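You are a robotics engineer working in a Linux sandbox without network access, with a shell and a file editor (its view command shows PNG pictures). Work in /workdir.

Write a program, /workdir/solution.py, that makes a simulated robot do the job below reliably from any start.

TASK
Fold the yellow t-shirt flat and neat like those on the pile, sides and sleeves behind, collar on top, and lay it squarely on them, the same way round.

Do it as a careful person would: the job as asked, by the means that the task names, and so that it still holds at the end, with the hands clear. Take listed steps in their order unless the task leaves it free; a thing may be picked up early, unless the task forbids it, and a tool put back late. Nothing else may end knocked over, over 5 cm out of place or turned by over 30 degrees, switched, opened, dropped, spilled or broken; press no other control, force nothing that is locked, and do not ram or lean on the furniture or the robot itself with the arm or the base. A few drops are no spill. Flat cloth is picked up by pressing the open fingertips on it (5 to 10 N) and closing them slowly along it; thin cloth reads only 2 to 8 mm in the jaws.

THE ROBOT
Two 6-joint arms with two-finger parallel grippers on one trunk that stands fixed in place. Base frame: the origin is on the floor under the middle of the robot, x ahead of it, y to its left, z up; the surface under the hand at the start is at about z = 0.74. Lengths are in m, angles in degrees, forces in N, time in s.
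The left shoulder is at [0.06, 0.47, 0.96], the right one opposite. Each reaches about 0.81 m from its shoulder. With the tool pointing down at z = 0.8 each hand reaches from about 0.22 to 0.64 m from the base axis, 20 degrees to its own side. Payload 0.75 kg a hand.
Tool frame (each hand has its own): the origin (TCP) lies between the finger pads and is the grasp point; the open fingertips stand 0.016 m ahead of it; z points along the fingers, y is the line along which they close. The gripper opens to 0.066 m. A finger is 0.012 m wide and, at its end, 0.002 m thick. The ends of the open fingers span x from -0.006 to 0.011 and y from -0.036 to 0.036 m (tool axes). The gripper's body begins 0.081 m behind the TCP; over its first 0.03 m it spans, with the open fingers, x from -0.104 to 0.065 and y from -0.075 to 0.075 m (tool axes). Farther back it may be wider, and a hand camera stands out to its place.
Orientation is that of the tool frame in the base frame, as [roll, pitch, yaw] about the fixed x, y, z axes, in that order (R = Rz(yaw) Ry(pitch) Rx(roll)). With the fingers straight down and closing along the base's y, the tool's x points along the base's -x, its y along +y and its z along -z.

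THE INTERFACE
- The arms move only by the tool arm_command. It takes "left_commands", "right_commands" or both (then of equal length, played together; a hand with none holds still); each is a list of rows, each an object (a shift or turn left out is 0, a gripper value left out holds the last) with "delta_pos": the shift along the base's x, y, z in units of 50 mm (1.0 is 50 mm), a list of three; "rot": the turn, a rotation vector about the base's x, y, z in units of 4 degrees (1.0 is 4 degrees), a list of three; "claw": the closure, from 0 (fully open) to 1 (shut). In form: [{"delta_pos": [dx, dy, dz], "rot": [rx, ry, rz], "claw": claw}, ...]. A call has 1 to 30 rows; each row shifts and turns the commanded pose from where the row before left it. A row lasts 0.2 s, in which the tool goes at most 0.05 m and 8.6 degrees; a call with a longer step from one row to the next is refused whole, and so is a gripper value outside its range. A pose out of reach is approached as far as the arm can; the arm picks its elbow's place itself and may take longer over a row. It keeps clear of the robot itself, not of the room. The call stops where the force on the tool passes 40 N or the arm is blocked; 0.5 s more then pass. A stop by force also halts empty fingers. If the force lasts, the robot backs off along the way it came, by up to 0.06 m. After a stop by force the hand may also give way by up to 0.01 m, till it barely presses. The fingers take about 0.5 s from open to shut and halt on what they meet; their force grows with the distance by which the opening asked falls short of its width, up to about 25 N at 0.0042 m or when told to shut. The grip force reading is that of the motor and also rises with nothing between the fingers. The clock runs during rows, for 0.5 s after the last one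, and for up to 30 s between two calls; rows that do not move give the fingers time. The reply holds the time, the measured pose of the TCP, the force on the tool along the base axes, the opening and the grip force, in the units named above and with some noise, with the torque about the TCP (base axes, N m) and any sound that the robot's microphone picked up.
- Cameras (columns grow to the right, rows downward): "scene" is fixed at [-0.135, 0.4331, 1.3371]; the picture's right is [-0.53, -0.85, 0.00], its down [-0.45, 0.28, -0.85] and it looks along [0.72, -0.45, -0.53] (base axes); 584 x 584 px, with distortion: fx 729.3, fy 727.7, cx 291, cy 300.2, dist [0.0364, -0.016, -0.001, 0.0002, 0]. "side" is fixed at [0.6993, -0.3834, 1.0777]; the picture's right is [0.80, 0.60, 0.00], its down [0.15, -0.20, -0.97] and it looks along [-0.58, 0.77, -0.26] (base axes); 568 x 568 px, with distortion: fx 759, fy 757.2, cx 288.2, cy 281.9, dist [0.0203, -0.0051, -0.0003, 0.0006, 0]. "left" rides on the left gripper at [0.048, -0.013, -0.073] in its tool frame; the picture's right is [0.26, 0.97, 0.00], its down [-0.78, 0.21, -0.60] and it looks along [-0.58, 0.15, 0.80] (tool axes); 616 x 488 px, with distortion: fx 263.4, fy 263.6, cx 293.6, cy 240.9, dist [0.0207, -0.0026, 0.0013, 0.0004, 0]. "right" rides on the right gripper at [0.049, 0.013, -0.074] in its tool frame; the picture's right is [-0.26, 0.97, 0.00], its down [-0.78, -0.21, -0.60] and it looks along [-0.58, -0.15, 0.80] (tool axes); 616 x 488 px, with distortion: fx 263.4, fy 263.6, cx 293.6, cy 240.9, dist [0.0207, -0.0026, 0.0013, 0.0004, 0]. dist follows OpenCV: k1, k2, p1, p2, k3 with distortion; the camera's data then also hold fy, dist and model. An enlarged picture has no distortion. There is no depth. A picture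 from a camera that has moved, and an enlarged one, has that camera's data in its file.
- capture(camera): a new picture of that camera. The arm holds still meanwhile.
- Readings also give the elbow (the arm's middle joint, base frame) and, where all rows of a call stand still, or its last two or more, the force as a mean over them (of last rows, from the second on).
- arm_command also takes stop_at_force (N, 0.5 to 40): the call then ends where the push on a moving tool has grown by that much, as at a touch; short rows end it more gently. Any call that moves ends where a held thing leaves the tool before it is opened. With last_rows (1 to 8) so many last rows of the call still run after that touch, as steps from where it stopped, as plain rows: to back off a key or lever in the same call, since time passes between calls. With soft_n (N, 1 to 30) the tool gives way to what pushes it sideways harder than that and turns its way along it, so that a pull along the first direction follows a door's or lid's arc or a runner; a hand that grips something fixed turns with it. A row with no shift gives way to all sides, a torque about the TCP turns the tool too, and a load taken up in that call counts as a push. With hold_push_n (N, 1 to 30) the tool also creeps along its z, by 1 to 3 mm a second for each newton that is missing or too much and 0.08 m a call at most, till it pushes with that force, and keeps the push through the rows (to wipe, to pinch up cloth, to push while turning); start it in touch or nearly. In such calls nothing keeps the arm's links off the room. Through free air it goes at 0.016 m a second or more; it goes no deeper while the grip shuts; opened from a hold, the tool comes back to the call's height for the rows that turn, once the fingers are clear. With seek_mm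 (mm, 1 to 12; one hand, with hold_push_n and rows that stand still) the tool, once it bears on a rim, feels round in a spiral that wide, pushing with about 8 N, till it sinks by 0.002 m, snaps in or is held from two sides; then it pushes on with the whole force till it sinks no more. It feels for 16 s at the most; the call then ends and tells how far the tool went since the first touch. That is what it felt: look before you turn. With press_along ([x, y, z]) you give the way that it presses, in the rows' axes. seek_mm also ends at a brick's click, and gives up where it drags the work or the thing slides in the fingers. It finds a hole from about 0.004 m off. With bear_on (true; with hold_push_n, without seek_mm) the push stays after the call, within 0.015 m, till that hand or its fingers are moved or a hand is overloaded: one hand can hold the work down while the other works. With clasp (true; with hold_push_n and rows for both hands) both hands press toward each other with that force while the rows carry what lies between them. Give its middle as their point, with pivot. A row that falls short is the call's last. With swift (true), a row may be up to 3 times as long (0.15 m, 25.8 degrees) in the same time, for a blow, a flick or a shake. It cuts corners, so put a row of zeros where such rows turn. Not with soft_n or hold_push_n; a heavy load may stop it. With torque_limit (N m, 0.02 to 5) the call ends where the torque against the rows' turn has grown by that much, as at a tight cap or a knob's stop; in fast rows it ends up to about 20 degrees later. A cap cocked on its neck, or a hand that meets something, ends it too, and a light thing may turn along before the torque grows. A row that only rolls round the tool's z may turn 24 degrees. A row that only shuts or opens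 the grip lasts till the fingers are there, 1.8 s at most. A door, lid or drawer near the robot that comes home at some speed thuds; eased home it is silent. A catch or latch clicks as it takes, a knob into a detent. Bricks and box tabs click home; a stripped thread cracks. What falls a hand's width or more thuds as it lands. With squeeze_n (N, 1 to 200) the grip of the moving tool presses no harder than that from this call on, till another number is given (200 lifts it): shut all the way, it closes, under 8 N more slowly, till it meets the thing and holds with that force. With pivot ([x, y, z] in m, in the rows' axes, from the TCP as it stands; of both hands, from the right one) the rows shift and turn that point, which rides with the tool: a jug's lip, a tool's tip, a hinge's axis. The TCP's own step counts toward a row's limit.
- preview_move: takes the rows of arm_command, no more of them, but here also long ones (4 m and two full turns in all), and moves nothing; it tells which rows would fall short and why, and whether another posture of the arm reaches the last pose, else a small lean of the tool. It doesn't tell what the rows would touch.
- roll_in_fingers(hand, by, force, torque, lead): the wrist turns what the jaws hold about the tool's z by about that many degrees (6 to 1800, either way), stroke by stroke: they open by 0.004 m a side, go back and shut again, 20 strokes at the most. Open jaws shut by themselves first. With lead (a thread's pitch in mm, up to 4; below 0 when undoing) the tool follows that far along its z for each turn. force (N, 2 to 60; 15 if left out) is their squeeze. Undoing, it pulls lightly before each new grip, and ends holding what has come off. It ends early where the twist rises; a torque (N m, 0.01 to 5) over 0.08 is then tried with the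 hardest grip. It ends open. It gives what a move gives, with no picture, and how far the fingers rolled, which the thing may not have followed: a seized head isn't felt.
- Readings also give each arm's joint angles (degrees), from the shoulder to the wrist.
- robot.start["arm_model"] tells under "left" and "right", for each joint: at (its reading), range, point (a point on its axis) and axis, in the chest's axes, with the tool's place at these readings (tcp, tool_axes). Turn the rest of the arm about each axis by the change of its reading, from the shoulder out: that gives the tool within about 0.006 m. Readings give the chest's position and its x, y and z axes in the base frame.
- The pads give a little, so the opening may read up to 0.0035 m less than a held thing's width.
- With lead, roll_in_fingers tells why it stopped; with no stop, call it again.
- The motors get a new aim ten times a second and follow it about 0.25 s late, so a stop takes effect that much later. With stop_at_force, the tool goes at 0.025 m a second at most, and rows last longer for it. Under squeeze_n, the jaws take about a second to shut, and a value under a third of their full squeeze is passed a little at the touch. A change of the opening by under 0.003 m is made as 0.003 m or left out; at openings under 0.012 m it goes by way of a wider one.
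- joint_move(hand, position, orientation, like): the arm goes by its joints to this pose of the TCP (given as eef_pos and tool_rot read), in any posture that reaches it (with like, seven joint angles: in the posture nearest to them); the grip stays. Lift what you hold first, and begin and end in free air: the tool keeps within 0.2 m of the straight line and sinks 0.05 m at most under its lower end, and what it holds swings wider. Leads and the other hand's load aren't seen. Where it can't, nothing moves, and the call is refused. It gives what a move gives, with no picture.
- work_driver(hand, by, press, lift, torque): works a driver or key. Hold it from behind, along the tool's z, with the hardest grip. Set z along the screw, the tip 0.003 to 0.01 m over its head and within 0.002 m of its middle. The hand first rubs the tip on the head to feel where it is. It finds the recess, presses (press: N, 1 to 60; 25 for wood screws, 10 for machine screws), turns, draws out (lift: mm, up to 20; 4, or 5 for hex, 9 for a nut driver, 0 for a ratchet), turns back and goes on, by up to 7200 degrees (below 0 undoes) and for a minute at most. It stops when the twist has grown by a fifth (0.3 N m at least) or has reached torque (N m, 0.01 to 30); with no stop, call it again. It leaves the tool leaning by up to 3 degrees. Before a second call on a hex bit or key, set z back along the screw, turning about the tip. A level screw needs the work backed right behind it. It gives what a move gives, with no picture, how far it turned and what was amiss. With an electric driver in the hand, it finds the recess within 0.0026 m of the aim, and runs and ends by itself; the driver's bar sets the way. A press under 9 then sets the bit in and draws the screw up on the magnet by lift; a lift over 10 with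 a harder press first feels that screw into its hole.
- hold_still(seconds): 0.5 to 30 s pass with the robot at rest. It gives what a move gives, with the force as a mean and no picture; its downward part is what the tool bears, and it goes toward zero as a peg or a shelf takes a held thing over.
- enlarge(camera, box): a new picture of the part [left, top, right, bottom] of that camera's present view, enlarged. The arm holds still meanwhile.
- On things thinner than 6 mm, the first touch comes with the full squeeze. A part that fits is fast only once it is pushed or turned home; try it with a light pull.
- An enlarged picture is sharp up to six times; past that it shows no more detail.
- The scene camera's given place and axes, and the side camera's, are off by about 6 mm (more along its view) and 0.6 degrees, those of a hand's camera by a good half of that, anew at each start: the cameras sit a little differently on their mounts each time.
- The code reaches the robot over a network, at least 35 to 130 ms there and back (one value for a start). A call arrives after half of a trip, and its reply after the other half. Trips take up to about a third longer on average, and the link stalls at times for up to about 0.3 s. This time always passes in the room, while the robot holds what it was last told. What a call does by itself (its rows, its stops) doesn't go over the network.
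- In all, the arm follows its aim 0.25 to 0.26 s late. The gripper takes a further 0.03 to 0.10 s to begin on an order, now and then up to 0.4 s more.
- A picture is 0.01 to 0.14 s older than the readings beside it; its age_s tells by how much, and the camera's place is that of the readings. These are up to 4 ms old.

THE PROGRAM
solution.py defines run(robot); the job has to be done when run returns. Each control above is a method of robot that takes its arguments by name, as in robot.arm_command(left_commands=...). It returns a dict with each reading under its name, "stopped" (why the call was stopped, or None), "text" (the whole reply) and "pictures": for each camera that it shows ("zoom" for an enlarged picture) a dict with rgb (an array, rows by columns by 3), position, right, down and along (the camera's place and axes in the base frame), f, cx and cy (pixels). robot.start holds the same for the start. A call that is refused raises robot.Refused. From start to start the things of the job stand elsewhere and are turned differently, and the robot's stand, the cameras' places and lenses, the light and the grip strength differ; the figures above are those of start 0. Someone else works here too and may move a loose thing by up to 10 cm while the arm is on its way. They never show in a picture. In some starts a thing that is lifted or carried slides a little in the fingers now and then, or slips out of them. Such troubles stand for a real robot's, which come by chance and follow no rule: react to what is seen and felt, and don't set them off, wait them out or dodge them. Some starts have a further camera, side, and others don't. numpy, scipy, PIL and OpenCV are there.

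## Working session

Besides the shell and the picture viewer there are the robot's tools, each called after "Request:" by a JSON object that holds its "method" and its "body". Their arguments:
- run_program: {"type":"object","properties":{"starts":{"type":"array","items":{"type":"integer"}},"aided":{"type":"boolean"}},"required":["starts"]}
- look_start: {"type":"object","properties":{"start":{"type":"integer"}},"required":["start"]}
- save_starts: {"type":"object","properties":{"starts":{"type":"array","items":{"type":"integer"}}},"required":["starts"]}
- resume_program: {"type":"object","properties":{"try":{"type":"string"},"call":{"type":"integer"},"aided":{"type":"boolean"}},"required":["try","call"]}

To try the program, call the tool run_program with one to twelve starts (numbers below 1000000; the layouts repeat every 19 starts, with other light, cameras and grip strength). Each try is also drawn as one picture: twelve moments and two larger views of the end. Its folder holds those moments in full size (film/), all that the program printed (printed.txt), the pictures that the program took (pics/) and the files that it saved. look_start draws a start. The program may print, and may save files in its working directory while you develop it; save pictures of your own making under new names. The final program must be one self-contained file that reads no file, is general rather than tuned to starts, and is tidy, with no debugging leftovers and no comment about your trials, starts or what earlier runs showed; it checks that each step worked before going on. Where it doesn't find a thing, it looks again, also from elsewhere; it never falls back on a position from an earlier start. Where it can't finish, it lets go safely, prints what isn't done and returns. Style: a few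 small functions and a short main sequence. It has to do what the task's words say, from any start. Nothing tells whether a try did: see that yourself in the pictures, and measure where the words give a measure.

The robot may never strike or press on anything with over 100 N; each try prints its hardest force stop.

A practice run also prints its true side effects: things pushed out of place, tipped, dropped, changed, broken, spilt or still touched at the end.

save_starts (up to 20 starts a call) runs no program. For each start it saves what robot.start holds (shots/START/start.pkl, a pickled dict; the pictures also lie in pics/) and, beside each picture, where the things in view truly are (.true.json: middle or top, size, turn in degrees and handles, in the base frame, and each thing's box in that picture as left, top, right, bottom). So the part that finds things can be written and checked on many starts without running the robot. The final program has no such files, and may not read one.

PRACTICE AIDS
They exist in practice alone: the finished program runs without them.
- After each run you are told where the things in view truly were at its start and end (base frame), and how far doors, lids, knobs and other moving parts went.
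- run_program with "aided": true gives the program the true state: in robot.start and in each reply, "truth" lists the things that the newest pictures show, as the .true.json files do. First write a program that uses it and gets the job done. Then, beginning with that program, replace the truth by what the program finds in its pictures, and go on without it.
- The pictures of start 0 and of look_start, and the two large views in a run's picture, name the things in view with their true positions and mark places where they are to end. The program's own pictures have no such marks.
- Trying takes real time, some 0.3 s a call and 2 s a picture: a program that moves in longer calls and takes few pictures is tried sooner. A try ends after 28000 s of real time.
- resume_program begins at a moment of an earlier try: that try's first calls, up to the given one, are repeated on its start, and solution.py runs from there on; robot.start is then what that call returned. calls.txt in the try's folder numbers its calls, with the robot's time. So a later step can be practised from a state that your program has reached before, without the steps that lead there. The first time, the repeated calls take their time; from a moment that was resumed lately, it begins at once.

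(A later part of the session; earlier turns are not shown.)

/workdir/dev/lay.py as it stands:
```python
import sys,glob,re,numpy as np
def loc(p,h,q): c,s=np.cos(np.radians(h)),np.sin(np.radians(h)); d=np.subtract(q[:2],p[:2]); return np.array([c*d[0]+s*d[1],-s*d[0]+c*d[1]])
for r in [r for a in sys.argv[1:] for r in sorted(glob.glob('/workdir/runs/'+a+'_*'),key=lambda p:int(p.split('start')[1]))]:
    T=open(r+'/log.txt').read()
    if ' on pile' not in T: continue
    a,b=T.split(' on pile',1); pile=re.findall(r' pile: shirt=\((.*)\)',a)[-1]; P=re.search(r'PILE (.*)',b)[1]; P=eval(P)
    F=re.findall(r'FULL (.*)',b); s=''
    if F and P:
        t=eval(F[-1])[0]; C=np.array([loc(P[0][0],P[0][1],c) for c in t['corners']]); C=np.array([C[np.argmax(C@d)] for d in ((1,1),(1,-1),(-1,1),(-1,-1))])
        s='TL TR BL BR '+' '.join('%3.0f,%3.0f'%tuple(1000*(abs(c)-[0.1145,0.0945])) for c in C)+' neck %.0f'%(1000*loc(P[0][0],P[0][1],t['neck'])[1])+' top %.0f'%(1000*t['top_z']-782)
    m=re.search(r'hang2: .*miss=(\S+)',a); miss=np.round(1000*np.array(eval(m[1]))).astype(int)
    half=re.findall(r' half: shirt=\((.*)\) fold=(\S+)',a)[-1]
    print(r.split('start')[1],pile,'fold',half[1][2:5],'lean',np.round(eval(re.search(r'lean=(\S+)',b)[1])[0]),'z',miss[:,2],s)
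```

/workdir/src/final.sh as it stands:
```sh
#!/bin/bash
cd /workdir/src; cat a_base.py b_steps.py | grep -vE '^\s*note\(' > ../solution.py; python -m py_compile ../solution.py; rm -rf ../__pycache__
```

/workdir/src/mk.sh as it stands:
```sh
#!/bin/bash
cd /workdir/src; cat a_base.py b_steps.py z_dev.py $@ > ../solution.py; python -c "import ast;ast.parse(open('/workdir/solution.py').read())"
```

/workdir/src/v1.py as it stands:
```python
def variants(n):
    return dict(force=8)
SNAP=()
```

View /workdir/pics/m.png

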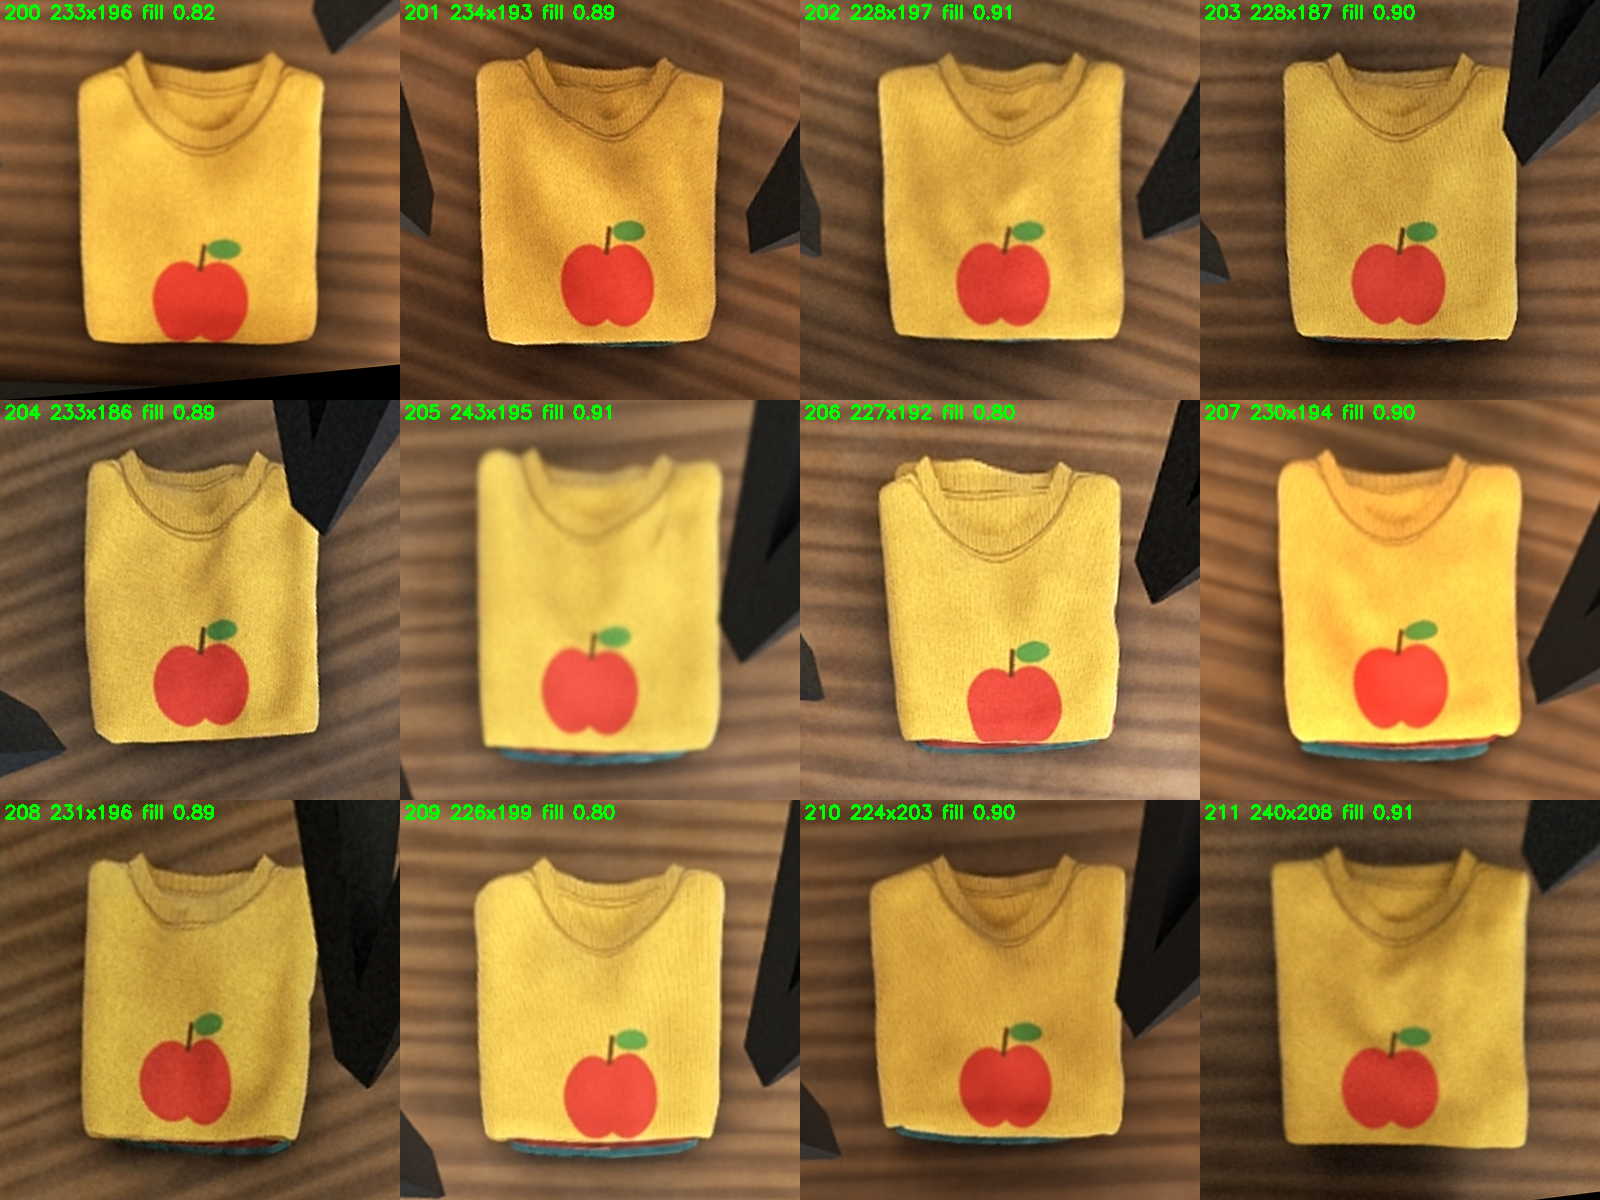

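```bash
cd /workdir; cp solution.py src/final_060.py; bash src/mk.sh v1.py; cat src/z_dev.py | head -90
```

```text
# ================================================================ dev hooks
import time, pickle, traceback
np.set_printoptions(precision=4, suppress=True, linewidth=200)
V = {}
STARTS = {(-0.135, 0.433, 1.337): 0, (0.104, -0.346, 1.463): 1, (0.295, 0.436, 1.262): 2, (0.626, 0.333, 1.431): 3, (0.745, -0.169, 1.359): 4, (0.698, 0.015, 1.47): 5, (0.296, 0.51, 1.328): 6, (-0.202, 0.481, 1.74): 7, (0.699, -0.052, 1.463): 8, (-0.073, 0.449, 1.241): 9, (0.745, 0.256, 1.363): 10, (0.75, 0.187, 1.454): 11, (0.647, 0.498, 1.273): 12, (0.768, 0.128, 1.384): 13, (-0.015, 0.282, 1.442): 14, (0.724, 0.203, 1.372): 15, (-0.164, -0.468, 1.236): 16, (0.592, 0.421, 1.353): 17, (0.786, 0.131, 1.397): 18, (-0.153, 0.357, 1.328): 19, (0.739, 0.252, 1.375): 20, (0.647, 0.19, 1.41): 21, (0.741, -0.275, 1.35): 22, (0.729, -0.186, 1.401): 23, (0.671, -0.462, 1.378): 24, (0.709, -0.184, 1.435): 25, (0.696, 0.234, 1.448): 26, (0.739, -0.128, 1.428): 27, (0.63, 0.427, 1.291): 28, (0.698, -0.374, 1.247): 29, (0.63, -0.318, 1.339): 30, (0.32, 0.558, 1.271): 31, (0.763, 0.085, 1.392): 32, (0.61, -0.315, 1.464): 33, (0.697, 0.106, 1.44): 34, (-0.019, -0.347, 1.444): 35, (-0.086, 0.422, 1.265): 36, (0.638, 0.364, 1.422): 37, (0.087, -0.34, 1.39): 38, (0.276, -0.512, 1.329): 126, (0.761, -0.182, 1.4): 127, (-0.026, -0.636, 1.697): 90, (0.706, 0.035, 1.47): 115, (-0.024, -0.432, 1.448): 59, (0.636, 0.302, 1.433): 39, (0.564, -0.549, 1.238): 41, (-0.066, -0.418, 1.395): 97, (0.653, 0.25, 1.445): 131, (-0.066, -0.528, 1.247): 62, (0.656, -0.307, 1.419): 120, (0.738, -0.387, 1.235): 123, (-0.013, -0.401, 1.423): 110, (0.564, 0.45, 1.394): 132, (-0.023, -0.423, 1.468): 111, (0.029, -0.404, 1.436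): 112, (-0.014, -0.383, 1.369): 117, (0.735, -0.49, 1.273): 116, (0.739, 0.095, 1.435): 61, (0.706, 0.284, 1.497): 76, (0.783, -0.009, 1.41): 75, (0.6, 0.476, 1.256): 128, (0.707, 0.038, 1.466): 74, (0.675, -0.239, 1.462): 72, (0.013, 0.341, 1.432): 52, (0.231, -0.706, 1.258): 129, (0.688, 0.347, 1.257): 92, (0.734, -0.037, 1.437): 64, (-0.169, 0.444, 1.268): 133, (0.732, 0.415, 1.316): 46, (0.77, -0.311, 1.288): 56, (0.701, 0.414, 1.278): 70, (0.63, -0.443, 1.266): 47, (0.774, 0.452, 1.38): 125, (0.713, -0.318, 1.291): 121, (0.662, -0.378, 1.392): 63, (-0.005, -0.297, 1.421): 85, (0.732, -0.255, 1.336): 118, (-0.073, 0.431, 1.351): 57, (-0.035, 0.361, 1.418): 48, (-0.136, -0.409, 1.309): 54, (0.77, -0.202, 1.374): 113, (-0.068, 0.271, 1.44): 124, (-0.12, -0.402, 1.276): 50, (0.745, 0.233, 1.313): 88, (0.605, -0.439, 1.363): 60, (0.72, -0.08, 1.449): 119, (-0.075, 0.448, 1.327): 84, (-0.1, 0.331, 1.392): 114, (-0.053, 0.408, 1.449): 42, (0.713, 0.35, 1.399): 67, (0.761, 0.291, 1.425): 87, (0.645, 0.425, 1.508): 99, (0.088, 0.225, 1.463): 130, (0.649, 0.509, 1.258): 58, (0.73, 0.127, 1.443): 122, (0.7, 0.425, 1.373): 105, (0.744, 0.198, 1.335): 44}
_log = open('log.txt', 'w')
_print = print
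def print(*a):
    _print(*a, file=_log, flush=True)
    if str(a[0]).startswith('Not done'): _print(*a)
DEV = {'n': 0, 'calls': 0, 'short': []}
_vi, _pi, _ai, _send = View.__init__, Patch.__init__, Arms.__init__, Arms.send
class Spy:
    def __init__(s, robot): s.robot = robot; s.start = robot.start; s.Refused = robot.Refused
    def __getattr__(s, k):
        f = getattr(s.robot, k)
        def g(**kw):
            r = f(**kw); DEV['calls'] += 1; DEV['last'] = r
            if 'truth' in r and r['truth']: DEV['truth'] = r['truth']
            if k == 'arm_command':
                for l in r['text'].split('\n'):
                    if l.strip() and not l.startswith(('t:', 'left_', 'right_', 'chest', 'left joints', 'right joints', 'pictures', 'truth', 'stops so far')): print('   NOTE', l.split(' (the readings')[0][:160], '#%d' % DEV['calls'], [np.round(r[h + '_eef_pos'], 3).tolist() for h in HANDS if h + '_commands' in kw])
            return r
        return g
def _view(s, arms, hand):
    _vi(s, arms, hand); s.rgb = DEV['last']['pictures'][hand]['rgb']
def _patch(s, arms, views, colour, height):
    _pi(s, arms, views, colour, height); s.views = views
def _arms(s, robot):
    _ai(s, Spy(robot)); DEV['arms'] = s
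View.__init__, Patch.__init__, Arms.__init__ = _view, _patch, _arms
def ortho(patch, frame, half, res=0.001):
    arms = DEV['arms']; u, v = np.meshgrid(np.arange(half, -half, -res), np.arange(half, -half, -res), indexing='ij')
    X = np.dstack([frame.origin + np.dstack([u, v]) @ frame.axes, u * 0 + TABLE + patch.height])
    acc = np.zeros(u.shape + (3,)); W = np.zeros(u.shape) + 1e-12
    for w in patch.views:
        place, F = w.camera(arms.error[w.hand]); d = X - place; c = d @ F.T; a = c[..., :2] / np.maximum(c[..., 2:], 1e-3)
        r2 = np.minimum((a * a).sum(2), 4)[..., None]; px = np.clip(a * (1 + w.dist[0] * r2 + w.dist[1] * r2 * r2) * w.lens[[0, 1], [0, 1]] + w.lens[:2, 2], -9, 9999).astype(np.float32)
        ok = cv2.erode(((abs(w.seen['folded']) == 1) | (w.rgb.max(2) > 90)).astype(np.uint8), np.ones((3, 3)))
        k = cv2.remap(ok.astype(np.float32), px, None, cv2.INTER_LINEAR) ** 8 * (d[..., 2] ** 2 / (d * d).sum(2)) ** 24
        acc += k[..., None] * cv2.remap(w.rgb, px, None, cv2.INTER_CUBIC); W += k
    return (acc / W[..., None]).clip(0, 255).astype(np.uint8)[:, :, ::-1].copy()
def fmt(v):
    if isinstance(v, Frame): return '(%.3f %.3f %.1f)' % (*v.origin, v.heading)
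    if isinstance(v, dict): return fmt(list(v.values()))
    return str(np.round(np.array(v, float), 4).tolist()).replace(' ', '')
SNAP = ('hem up', 'hem over', 'parcel up', 'above pile', 'pile mid', 'on pile')
def note(tag, patch=None, **k):
    arms = DEV['arms']; DEV['n'] += 1
    print('#%d t%.0f %s:' % (DEV['calls'], arms.now['t'], tag), *['%s=%s' % (a, fmt(b)) for a, b in k.items()])
    if tag == 'open': print('   ERR', fmt(arms.error))
    if tag == 'offset' and 'truth' in DEV: print('   FULL', [t for t in DEV['truth'] if 'yellow' in t['name']])
    if patch is not None:
        small = tag in ('pile', 'parcel', 'result'); half, res = (0.16, 0.0008) if small else (0.3, 0.0015)
        f = Frame(patch.centre, k['shirt'].heading + (180 if tag == 'parcel' else 0)); im = ortho(patch, f, half, res)
        for q in ((half - f.local(patch.edge[::3])) / res).astype(int):
            if 0 <= q.min() and q.max() < len(im): im[q[0], q[1]] = (255, 255, 0)
        cv2.imwrite('map_%02d_%s.png' % (DEV['n'], tag.replace(' ', '_')), im)
    if tag in SNAP:
        for cam in ('scene', 'side'):
            if cam in arms.robot.start['pictures']: cv2.imwrite('cam_%s_%02d_%s.jpg' % (cam, DEV['n'], tag.replace(' ', '_')), arms.robot.capture(camera=cam)['pictures'][cam]['rgb'][:, :, ::-1])
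    if tag in HAND_SNAP:
        for cam in HANDS: cv2.imwrite('cam_%s_%02d_%s.jpg' % (cam, DEV['n'], tag.replace(' ', '_')), arms.robot.capture(camera=cam)['pictures'][cam]['rgb'][30:330, 150:450, ::-1])
    for t in DEV.get('truth', []):
        if 'yellow' in t['name'] and (patch is not None and patch.colour != 'red' or tag in SNAP): print('   TRUE', fmt(t['own_corners'][:2]), 'gap %.3f' % np.linalg.norm(np.subtract(*t['own_corners'][:2])), 'sl', fmt(t['own_corners'][2:]), 'neck', fmt(t['neck']), 'top', t['top_z'])
    if tag in ('pile', 'result'): print('   PILE', [(t['centre'][:2], t['yaw'] + 90) for t in DEV.get('truth', []) if 'folded' in t['name']])
HAND_SNAP = ()
_run = run
def run(robot):
    t0 = time.time()
    try: DEV['start'] = STARTS.get(tuple(round(float(x), 3) for x in robot.start['pictures']['scene']['position']))
    except Exception: DEV['start'] = None
    if 'variants' in globals(): V.update(variants(DEV['start']))
    print('V', V)
    try: (dev_run if 'dev_run' in globals() else _run)(robot)
    except Exception as e: print(traceback.format_exc()[-1500:]); _print('EXC', repr(e)[:100])
    print('wall %.0f' % (time.time() - t0))
```

Request:
{"method": "run_program", "body": {"starts": [200,202,206,177,178,179,180,181], "aided": true}}

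```text
start 200: the program ran to its end; ended at 213 s after 179 calls; force stops 0; side effects: none; picture: runs/061_start200/film.png
truly, at the start (base frame, m): yellow t-shirt middle [0.424, 0.115, 0.742], its own corners (two of the hem, then the upper outer ends) [[0.181, 0.265, 0.742], [0.205, -0.067, 0.742], [0.557, -0.128, 0.743], [0.521, 0.375, 0.743]], the middle of its top edge [0.626, 0.13, 0.742], 100% lying open; folded red t-shirt middle [0.33, -0.399, 0.771], turned -86.0 degrees; folded teal t-shirt middle [0.331, -0.394, 0.75], turned -89.0 degrees
truly, at the end (base frame, m): yellow t-shirt middle [0.324, -0.412, 0.792], its own corners (two of the hem, then the upper outer ends) [[0.421, -0.39, 0.783], [0.43, -0.435, 0.783], [0.339, -0.367, 0.791], [0.359, -0.446, 0.783]], the middle of its top edge [0.438, -0.419, 0.788], 29% lying open; folded red t-shirt middle [0.332, -0.412, 0.771], turned -89.0 degrees; folded teal t-shirt middle [0.331, -0.409, 0.75], turned -90.0 degrees

start 202: the program ran to its end; ended at 223 s after 181 calls; force stops 0; side effects: none; picture: runs/061_start202/film.png
truly, at the start (base frame, m): yellow t-shirt middle [0.414, -0.043, 0.742], its own corners (two of the hem, then the upper outer ends) [[0.186, 0.128, 0.742], [0.179, -0.205, 0.742], [0.524, -0.298, 0.743], [0.534, 0.207, 0.743]], the middle of its top edge [0.617, -0.047, 0.742], 100% lying open; folded red t-shirt middle [0.433, -0.473, 0.771], turned -66.0 degrees; folded teal t-shirt middle [0.43, -0.472, 0.75], turned -68.0 degrees
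truly, at the end (base frame, m): yellow t-shirt middle [0.428, -0.478, 0.793], its own corners (two of the hem, then the upper outer ends) [[0.51, -0.432, 0.783], [0.519, -0.472, 0.783], [0.444, -0.445, 0.79], [0.47, -0.507, 0.782]], the middle of its top edge [0.541, -0.443, 0.783], 30% lying open; folded red t-shirt middle [0.444, -0.469, 0.771], turned -73.0 degrees; folded teal t-shirt middle [0.443, -0.467, 0.75], turned -73.0 degrees

start 206: the program ran to its end; ended at 242 s after 197 calls; force stops 0; side effects: none; picture: runs/061_start206/film.png
truly, at the start (base frame, m): yellow t-shirt middle [0.464, -0.076, 0.742], its own corners (two of the hem, then the upper outer ends) [[0.248, 0.11, 0.742], [0.219, -0.222, 0.742], [0.557, -0.337, 0.743], [0.6, 0.166, 0.743]], the middle of its top edge [0.666, -0.093, 0.742], 100% lying open; folded red t-shirt middle [0.445, -0.492, 0.771], turned -79.0 degrees; folded teal t-shirt middle [0.445, -0.482, 0.75], turned -81.0 degrees
truly, at the end (base frame, m): yellow t-shirt middle [0.441, -0.499, 0.792], its own corners (two of the hem, then the upper outer ends) [[0.549, -0.453, 0.783], [0.546, -0.507, 0.783], [0.474, -0.449, 0.791], [0.481, -0.536, 0.783]], the middle of its top edge [0.547, -0.499, 0.792], 28% lying open; folded red t-shirt middle [0.445, -0.501, 0.771], turned -84.0 degrees; folded teal t-shirt middle [0.448, -0.495, 0.75], turned -85.0 degrees

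start 177: the program ran to its end; ended at 275 s after 234 calls; force stops 0; side effects: none; picture: runs/061_start177/film.png
truly, at the start (base frame, m): yellow t-shirt middle [0.447, -0.054, 0.742], its own corners (two of the hem, then the upper outer ends) [[0.211, 0.105, 0.742], [0.221, -0.228, 0.742], [0.57, -0.303, 0.743], [0.554, 0.202, 0.743]], the middle of its top edge [0.65, -0.048, 0.742], 100% lying open; folded red t-shirt middle [0.458, -0.489, 0.771], turned -108.0 degrees; folded teal t-shirt middle [0.457, -0.484, 0.75], turned -111.0 degrees
truly, at the end (base frame, m): yellow t-shirt middle [0.438, -0.483, 0.792], its own corners (two of the hem, then the upper outer ends) [[0.541, -0.48, 0.783], [0.527, -0.517, 0.783], [0.489, -0.476, 0.788], [0.444, -0.53, 0.783]], the middle of its top edge [0.546, -0.512, 0.787], 28% lying open; folded red t-shirt middle [0.454, -0.487, 0.771], turned -106.0 degrees; folded teal t-shirt middle [0.459, -0.49, 0.75], turned -107.0 degrees

start 178: the program ran to its end; ended at 204 s after 172 calls; force stops 0; side effects: none; picture: runs/061_start178/film.png
truly, at the start (base frame, m): yellow t-shirt middle [0.467, 0.075, 0.742], its own corners (two of the hem, then the upper outer ends) [[0.277, 0.289, 0.742], [0.205, -0.036, 0.742], [0.524, -0.196, 0.743], [0.634, 0.297, 0.743]], the middle of its top edge [0.665, 0.031, 0.742], 100% lying open; folded red t-shirt middle [0.358, -0.321, 0.771], turned -85.0 degrees; folded teal t-shirt middle [0.358, -0.315, 0.75], turned -88.0 degrees
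truly, at the end (base frame, m): yellow t-shirt middle [0.352, -0.318, 0.793], its own corners (two of the hem, then the upper outer ends) [[0.444, -0.306, 0.783], [0.444, -0.338, 0.783], [0.387, -0.298, 0.79], [0.384, -0.365, 0.783]], the middle of its top edge [0.467, -0.313, 0.783], 28% lying open; folded red t-shirt middle [0.36, -0.32, 0.771], turned -89.0 degrees; folded teal t-shirt middle [0.359, -0.319, 0.75], turned -90.0 degrees

start 179: the program ran to its end; ended at 223 s after 193 calls; force stops 0; side effects: none; picture: runs/061_start179/film.png
truly, at the start (base frame, m): yellow t-shirt middle [0.465, 0.096, 0.742], its own corners (two of the hem, then the upper outer ends) [[0.242, 0.273, 0.742], [0.226, -0.059, 0.742], [0.567, -0.162, 0.743], [0.592, 0.342, 0.743]], the middle of its top edge [0.668, 0.086, 0.742], 100% lying open; folded red t-shirt middle [0.384, -0.378, 0.771], turned -58.0 degrees; folded teal t-shirt middle [0.379, -0.379, 0.75], turned -61.0 degrees
truly, at the end (base frame, m): yellow t-shirt middle [0.395, -0.365, 0.792], its own corners (two of the hem, then the upper outer ends) [[0.467, -0.305, 0.783], [0.499, -0.349, 0.783], [0.415, -0.325, 0.79], [0.431, -0.388, 0.783]], the middle of its top edge [0.5, -0.325, 0.784], 29% lying open; folded red t-shirt middle [0.403, -0.362, 0.771], turned -68.0 degrees; folded teal t-shirt middle [0.403, -0.363, 0.75], turned -69.0 degrees

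start 180: the program ran to its end; ended at 237 s after 192 calls; force stops 0; side effects: none; picture: runs/061_start180/film.png
truly, at the start (base frame, m): yellow t-shirt middle [0.438, -0.007, 0.742], its own corners (two of the hem, then the upper outer ends) [[0.207, 0.16, 0.742], [0.206, -0.173, 0.742], [0.552, -0.26, 0.743], [0.553, 0.245, 0.743]], the middle of its top edge [0.641, -0.008, 0.742], 100% lying open
truly, at the end (base frame, m): yellow t-shirt middle [0.425, -0.488, 0.791], its own corners (two of the hem, then the upper outer ends) [[0.502, -0.455, 0.783], [0.545, -0.495, 0.784], [0.452, -0.435, 0.792], [0.444, -0.517, 0.783]], the middle of its top edge [0.537, -0.473, 0.786], 29% lying open; folded red t-shirt middle [0.443, -0.487, 0.771], turned -81.0 degrees; folded teal t-shirt middle [0.445, -0.479, 0.75], turned -83.0 degrees

start 181: the program ran to its end; ended at 208 s after 175 calls; force stops 0; side effects: none; picture: runs/061_start181/film.png
truly, at the start (base frame, m): yellow t-shirt middle [0.424, 0.115, 0.742], its own corners (two of the hem, then the upper outer ends) [[0.181, 0.265, 0.742], [0.205, -0.067, 0.742], [0.557, -0.128, 0.743], [0.521, 0.375, 0.743]], the middle of its top edge [0.627, 0.13, 0.742], 100% lying open; folded red t-shirt middle [0.33, -0.399, 0.771], turned -86.0 degrees; folded teal t-shirt middle [0.331, -0.394, 0.75], turned -89.0 degrees
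truly, at the end (base frame, m): yellow t-shirt middle [0.316, -0.413, 0.793], its own corners (two of the hem, then the upper outer ends) [[0.406, -0.398, 0.783], [0.433, -0.454, 0.783], [0.314, -0.366, 0.792], [0.358, -0.436, 0.783]], the middle of its top edge [0.428, -0.424, 0.79], 29% lying open; folded red t-shirt middle [0.332, -0.412, 0.771], turned -90.0 degrees; folded teal t-shirt middle [0.332, -0.41, 0.75], turned -90.0 degrees
```

```bash
cd /workdir; for s in 200 202; do echo == $s; sed -n '/ pile: /,/leftsees/p' runs/061_start$s/log.txt | cut -c1-200; done; echo == 206; sed -n '1,16p' runs/061_start206/log.txt | cut -c1-260; python dev/edges.py 061; python dev/lay.py 061
```

```text
== 200
#61 t64 pile: shirt=(0.331 -0.403 4.4) length=0.2197 width=0.1798
   PILE [([0.33, -0.399], 4.0), ([0.331, -0.394], 1.0)]
#61 t64 plan: cost=5.3331 arcs=[[0.0,1.0,0.288,-27.7036]]
#61 t64 push: hand=-1.0 ahead=[0.0,1.0] far=0.288 aside=0.0 turn=-27.7036 goal=(0.378 -0.119 -23.3)
#70 t75 z0: z=-0.0007
#72 t77 z: z=0.0052 lag=0.0012 f=[1.0,-0.0,2.0]
#73 t78 z: z=0.0018 lag=0.0051 f=[4.0,-3.0,-1.0]
#74 t79 z: z=0.0037 lag=0.006 f=[4.0,-0.0,-3.0]
#75 t80 z: z=0.0051 lag=0.006 f=[4.0,-0.0,-3.0]
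#76 t82 z: z=0.0067 lag=0.0049 f=[-2.0,-2.0,2.0]
#77 t83 z: z=0.0086 lag=0.0035 f=[-3.0,-2.0,3.0]
#78 t84 z: z=0.0078 lag=0.0048 f=[-4.0,-2.0,2.0]
#79 t85 pushed: miss=[0.0006,-0.0009,0.0083] lean=14.0
#86 t92 pile: shirt=(0.374 -0.114 -20.9) length=0.2215 width=0.1799
   PILE [([0.376, -0.118], -21.0), ([0.372, -0.119], -22.0)]
#90 t100 leftsees: fit=[-0.003,-0.001,2.8549] n=266.0
#113 t132 on pile: widths=[0.0045,0.0063] lean=[[30.8396,-3.4777],[-6.0,15.0]]
#122 t143 result: shirt=(0.381 -0.114 -20.4) length=0.235 width=0.1963
   TRUE [[0.467,-0.131,0.783],[0.459,-0.176,0.783]] gap 0.046 sl [[0.402,-0.077,0.791],[0.389,-0.159,0.783]] neck [0.473,-0.162,0.789] top 0.816
   PILE [([0.376, -0.118], -21.0), ([0.372, -0.119], -22.0)]
#122 t143 offset: at=[0.006,0.0026] turn=0.5507 corners=[[-0.0039,0.0021],[-0.002,0.0052],[0.0099,-0.0001],[0.008,0.0074]]
   FULL [{'name': 'yellow t-shirt', 'centre': [0.371, -0.112, 0.793], 'corners': [[0.438, -0.233, 0.796], [0.501, -0.059, 0.792], [0.312, 0.008, 0.809], [0.246, -0.161, 0.8]], 'top_z': 0.816, 'own_cor
#129 t155 result: shirt=(0.380 -0.115 -20.6) length=0.2328 width=0.1981
   TRUE [[0.467,-0.13,0.783],[0.459,-0.175,0.783]] gap 0.046 sl [[0.401,-0.077,0.791],[0.389,-0.158,0.783]] neck [0.472,-0.163,0.788] top 0.808
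   PILE [([0.376, -0.118], -21.0), ([0.372, -0.119], -22.0)]
#129 t155 offset: at=[0.0055,0.0017] turn=0.3207 corners=[[-0.0041,0.0035],[-0.003,0.0055],[0.0079,0.0022],[0.0068,0.0068]]
   FULL [{'name': 'yellow t-shirt', 'centre': [0.37, -0.113, 0.792], 'corners': [[0.437, -0.235, 0.794], [0.5, -0.058, 0.793], [0.314, 0.008, 0.793], [0.243, -0.163, 0.795]], 'top_z': 0.808, 'own_corn
#135 t159 result: shirt=(0.380 -0.115 -20.6) length=0.2332 width=0.1985
   TRUE [[0.467,-0.13,0.783],[0.459,-0.175,0.783]] gap 0.046 sl [[0.401,-0.077,0.791],[0.389,-0.158,0.783]] neck [0.472,-0.163,0.788] top 0.808
   PILE [([0.376, -0.118], -21.0), ([0.372, -0.119], -22.0)]
#135 t159 plan: cost=7.3142 arcs=[[-0.0,-1.0,0.0695,6.2177],[-0.0,-1.0,0.2239,18.0296]]
#136 t161 push: hand=1.0 ahead=[-0.0,-1.0] far=0.0695 aside=0.0 turn=6.2177 goal=(0.353 -0.181 -14.7)
#143 t170 z0: z=0.0052
#145 t172 z: z=0.012 lag=0.0038 f=[-6.0,6.0,2.0]
#146 t173 z: z=0.0121 lag=0.0041 f=[-6.0,8.0,1.0]
#147 t174 pushed: miss=[0.004,0.0054,0.0136] lean=21.7418
#155 t183 result: shirt=(0.361 -0.177 -16.0) length=0.2354 width=0.1948
   TRUE [[0.449,-0.184,0.783],[0.444,-0.23,0.783]] gap 0.046 sl [[0.378,-0.136,0.791],[0.372,-0.218,0.783]] neck [0.455,-0.216,0.789] top 0.81
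   PILE [([0.357, -0.178], -18.0), ([0.354, -0.179], -19.0)]
#155 t183 plan: cost=4.0367 arcs=[[-0.0,-1.0,0.2267,20.1265]]
#155 t183 push: hand=-1.0 ahead=[-0.0,-1.0] far=0.2267 aside=0.0 turn=20.1265 goal=(0.330 -0.403 3.8)
#161 t193 z0: z=-0.0003
#163 t194 z: z=-0.0002 lag=0.0121 f=[6.0,9.0,-1.0]
#164 t196 z: z=0.0035 lag=0.0131 f=[4.0,7.0,-3.0]
#165 t197 z: z=0.0078 lag=0.0106 f=[3.0,6.0,-3.0]
#166 t198 z: z=0.0103 lag=0.0086 f=[4.0,7.0,-2.0]
#167 t200 z: z=0.0147 lag=0.0047 f=[2.0,5.0,-2.0]
#170 t202 z: z=0.0065 lag=0.0045 f=[3.0,4.0,-3.0]
#171 t203 pushed: miss=[-0.0014,0.0008,0.0084] lean=14.0
#178 t211 result: shirt=(0.337 -0.416 1.9) length=0.232 width=0.195
   TRUE [[0.421,-0.39,0.783],[0.43,-0.435,0.783]] gap 0.046 sl [[0.339,-0.367,0.791],[0.359,-0.446,0.783]] neck [0.438,-0.419,0.788] top 0.81
   PILE [([0.332, -0.412], 1.0), ([0.331, -0.409], 0.0)]
wall 979
== 202
#61 t68 pile: shirt=(0.430 -0.475 25.7) length=0.2177 width=0.1788
   PILE [([0.433, -0.473], 24.0), ([0.43, -0.472], 22.0)]
#61 t68 plan: cost=5.3585 arcs=[[0.0,1.0,0.35,-40.5796]]
#61 t68 push: hand=-1.0 ahead=[0.0,1.0] far=0.35 aside=0.0 turn=-40.5796 goal=(0.397 -0.126 -14.9)
#66 t76 z0: z=0.0026
#68 t78 z: z=0.0033 lag=0.0112 f=[5.0,-2.0,-2.0]
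#69 t79 z: z=0.0062 lag=0.0125 f=[6.0,-1.0,-2.0]
#70 t80 z: z=0.0099 lag=0.0108 f=[5.0,-2.0,-2.0]
#71 t82 z: z=0.0122 lag=0.009 f=[5.0,-2.0,-2.0]
#72 t83 z: z=0.0123 lag=0.0093 f=[4.0,-1.0,-3.0]
#73 t84 z: z=0.0141 lag=0.008 f=[4.0,-1.0,-2.0]
#74 t85 z: z=0.0152 lag=0.0075 f=[4.0,0.0,-2.0]
#77 t88 z: z=0.0136 lag=0.003 f=[-3.0,-2.0,4.0]
#78 t89 z: z=0.0124 lag=0.0047 f=[-3.0,-2.0,2.0]
#79 t90 pushed: miss=[-0.0011,-0.0024,0.011] lean=14.0
#86 t97 pile: shirt=(0.410 -0.133 -15.3) length=0.2175 width=0.18
   PILE [([0.412, -0.132], -16.0), ([0.409, -0.139], -14.0)]
#90 t105 leftsees: fit=[-0.0115,0.0012,7.1166] n=251.0
#112 t139 on pile: widths=[0.0062,0.0062] lean=[[36.4945,-13.1069],[-6.0,15.0]]
#121 t150 result: shirt=(0.408 -0.135 -15.4) length=0.2346 width=0.1871
   TRUE [[0.491,-0.137,0.783],[0.477,-0.174,0.783]] gap 0.040 sl [[0.43,-0.11,0.79],[0.417,-0.176,0.782]] neck [0.511,-0.163,0.783] top 0.813
   PILE [([0.412, -0.132], -16.0), ([0.409, -0.139], -14.0)]
#121 t150 offset: at=[-0.0015,-0.0022] turn=-0.1111 corners=[[0.0044,0.001],[0.0041,-0.003],[0.0011,0.0015],[0.0015,-0.0034]]
   FULL [{'name': 'yellow t-shirt', 'centre': [0.399, -0.129, 0.794], 'corners': [[0.475, -0.248, 0.797], [0.53, -0.071, 0.795], [0.321, -0.02, 0.808], [0.276, -0.183, 0.799]], 'top_z': 0.813, 'own_co
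#128 t162 result: shirt=(0.405 -0.134 -15.6) length=0.2371 width=0.188
   TRUE [[0.489,-0.136,0.783],[0.474,-0.173,0.783]] gap 0.040 sl [[0.427,-0.109,0.79],[0.415,-0.175,0.782]] neck [0.508,-0.162,0.783] top 0.812
   PILE [([0.412, -0.132], -16.0), ([0.409, -0.139], -14.0)]
#128 t162 offset: at=[-0.0049,-0.0021] turn=-0.3143 corners=[[0.0095,0.0009],[0.0084,-0.0019],[-0.0013,0.0022],[-0.0003,-0.0032]]
   FULL [{'name': 'yellow t-shirt', 'centre': [0.396, -0.128, 0.793], 'corners': [[0.471, -0.248, 0.797], [0.527, -0.068, 0.795], [0.319, -0.017, 0.793], [0.272, -0.185, 0.789]], 'top_z': 0.812, 'own_
#134 t166 result: shirt=(0.404 -0.135 -15.4) length=0.2368 width=0.189
   TRUE [[0.489,-0.136,0.783],[0.474,-0.173,0.783]] gap 0.040 sl [[0.427,-0.109,0.79],[0.415,-0.175,0.782]] neck [0.508,-0.162,0.783] top 0.812
   PILE [([0.412, -0.132], -16.0), ([0.409, -0.139], -14.0)]
#134 t166 plan: cost=8.8286 arcs=[[-0.0,-1.0,0.0568,12.0812],[-0.0,-1.0,0.2833,21.8666]]
#135 t169 push: hand=1.0 ahead=[-0.0,-1.0] far=0.0568 aside=0.0 turn=12.0812 goal=(0.400 -0.190 -3.0)
#142 t178 z0: z=0.0074
#144 t180 z: z=0.0109 lag=0.0084 f=[-6.0,6.0,2.0]
#145 t181 z: z=0.0134 lag=0.0079 f=[-5.0,8.0,3.0]
#146 t182 pushed: miss=[-0.0062,0.0021,0.0134] lean=22.8538
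#154 t191 result: shirt=(0.395 -0.192 -5.6) length=0.2363 width=0.1879
   TRUE [[0.48,-0.179,0.783],[0.471,-0.218,0.783]] gap 0.040 sl [[0.414,-0.163,0.79],[0.412,-0.23,0.782]] neck [0.503,-0.201,0.783] top 0.812
   PILE [([0.403, -0.188], -7.0), ([0.401, -0.194], -6.0)]
#154 t191 plan: cost=4.8955 arcs=[[-0.0,-1.0,0.2847,25.4244]]
#154 t191 push: hand=-1.0 ahead=[-0.0,-1.0] far=0.2847 aside=0.0 turn=25.4244 goal=(0.437 -0.473 20.1)
#160 t200 z0: z=0.0048
#162 t202 z: z=0.0042 lag=0.0141 f=[5.0,9.0,-1.0]
#163 t203 z: z=0.01 lag=0.0136 f=[5.0,7.0,-3.0]
#164 t204 z: z=0.0134 lag=0.0109 f=[4.0,6.0,-4.0]
#165 t206 z: z=0.0175 lag=0.0073 f=[4.0,6.0,-0.0]
#168 t208 z: z=0.0105 lag=0.0082 f=[3.0,5.0,-2.0]
#169 t210 z: z=0.0148 lag=0.0043 f=[4.0,3.0,-2.0]
#170 t211 z: z=0.0173 lag=0.0023 f=[2.0,5.0,2.0]
#173 t214 pushed: miss=[-0.0023,0.0025,0.009] lean=14.0
#180 t221 result: shirt=(0.436 -0.478 18.5) length=0.236 width=0.1885
   TRUE [[0.51,-0.432,0.783],[0.519,-0.472,0.783]] gap 0.041 sl [[0.444,-0.445,0.79],[0.47,-0.507,0.782]] neck [0.541,-0.443,0.783] top 0.812
   PILE [([0.444, -0.469], 17.0), ([0.443, -0.467], 17.0)]
wall 910
== 206
V {'force': 8}
#12 t9 open: shirt=(0.236 -0.056 -5.1) misfit=0.0018
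   ERR [[0.0227,0.061,0.0036,0.0124,-0.0006,0.0022,0.0009,0.0012,0.0033,0.0008],[0.0057,0.0375,0.0044,0.0788,0.0006,-0.0022,-0.0016,0.0015,-0.0009,-0.0002]]
   TRUE [[0.248,0.11,0.742],[0.219,-0.222,0.742]] gap 0.333 sl [[0.557,-0.337,0.743],[0.6,0.166,0.743]] neck [0.666,-0.093,0.742] top 0.749
#22 t21 pinch: widths=[0.0028,0.0032] miss=[[0.0056,-0.0023,0.0023],[0.0033,-0.0001,-0.0024]]
#23 t24 hang1: widths=[0.0028,0.003] z=[0.9816,0.9953]
#24 t27 laid: widths=[0.0025,0.003]
#35 t36 half: shirt=(0.104 0.125 -2.8) fold=0.2203 misfit=0.0224 area=0.0784
   TRUE [[0.535,0.261,0.742],[0.517,-0.059,0.742]] gap 0.321 sl [[0.422,-0.077,0.741],[0.415,0.275,0.741]] neck [0.529,0.108,0.747] top 0.765
#54 t59 half: shirt=(0.400 0.492 -80.8) fold=0.2185 misfit=0.0217 area=0.0798
   TRUE [[0.616,0.094,0.742],[0.298,0.047,0.742]] gap 0.321 sl [[0.262,0.133,0.741],[0.613,0.215,0.741]] neck [0.465,0.069,0.747] top 0.763
#61 t66 pile: shirt=(0.446 -0.498 12.1) length=0.2175 width=0.1793
   PILE [([0.445, -0.492], 11.0), ([0.445, -0.482], 9.0)]
#61 t66 plan: cost=7.6704 arcs=[[0.0,1.0,0.2301,-0.6435],[0.0,1.0,0.1532,-28.4021]]
#61 t66 push: hand=-1.0 ahead=[0.0,1.0] far=0.2301 aside=0.0 turn=-0.6435 goal=(0.399 -0.273 11.4)
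#67 t74 z0: z=-0.0006
start near neck | after pat near neck | pile err u v | seen u0 u1 L | far near | left u, fold
[[177.   1. -16.   5. -19.  -3.  -0.  -1.  -5. 230.  -8.   8.  -3. 216.]
 [178.  -7.  -7.  -9.  -7.  -4.   2.   4.   3. 235.   2.   4.  -8. 210.]
 [179.  -1. -12.   0. -12.   0.  -1.   2.   2. 229.   2.  -2. -10. 217.]
 [180.   7. -14.  11. -21.  -0.   1.  -1.  -5. 233.  -3.   7.  -6. 217.]
 [181.  -6. -18.   2. -19.  -0.   4.  -2.  -3. 229.  -4.   4.  -6. 218.]
 [200.  -9.  -8.  -6.  -9.  -3.   3.   6.   6. 233.   4.  -0.  -3. 214.]
 [202.   4. -11.   7. -14.  -2.  -2.  -2.  -5. 237.  -2.  11. -12. 208.]
 [206.  -8. -12.  -4. -13.  -0.   1.   7.   4. 225.   2.  -6. -14. 218.]]
[188.  -2. -12.   0. -14.  -2.   1.   2.  -0. 231.  -1.   3.  -8. 215.] [12.  5.  4.  6.  5.  2.  2.  3.  4.  4.  4.  5.  4.  4.]
177 0.402 -0.117 -20.6 fold 215 lean [34. -6.] z [-16 -18] TL TR BL BR -32,  0 -27, -1   5, -4   3, -8 neck 2 top 31
178 0.381 -0.114 -17.2 fold 210 lean [33. -8.] z [-15 -19] TL TR BL BR -18,  7 -19, -5  -9,-10 -15, -5 neck 6 top 34
179 0.387 -0.122 -14.0 fold 216 lean [ 36. -16.] z [-17 -14] TL TR BL BR -29,  7 -18,  1   0, -7  -8, -2 neck -1 top 27
180 0.390 -0.119 -16.1 fold 217 lean [ 34. -10.] z [-13 -16] TL TR BL BR -41,  8 -16,-13  11,  0  -4, -2 neck 0 top 29
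181 0.372 -0.113 -19.4 fold 218 lean [31. -5.] z [-13 -17] TL TR BL BR -35, 11 -18,-11   2,-15  -7,  3 neck -10 top 30
200 0.374 -0.114 -20.9 fold 214 lean [31. -3.] z [-13 -17] TL TR BL BR -20,  6 -16, -7 -11,  1  -6, -5 neck -8 top 26
202 0.410 -0.133 -15.3 fold 207 lean [ 36. -13.] z [-21 -19] TL TR BL BR -22, -1 -26,  1   7,-10   5, -5 neck -2 top 30
206 0.399 -0.118 -16.2 fold 218 lean [ 36. -13.] z [-17 -17] TL TR BL BR  -6, -2 -17, -4 -18, -5  -4,-14 neck -9 top 28
```

```bash
cd /workdir; bash src/final.sh; md5sum solution.py src/final_060.py
```

```text
96cff29df754b1de9000fdbf0b190148  solution.py
96cff29df754b1de9000fdbf0b190148  src/final_060.py
```

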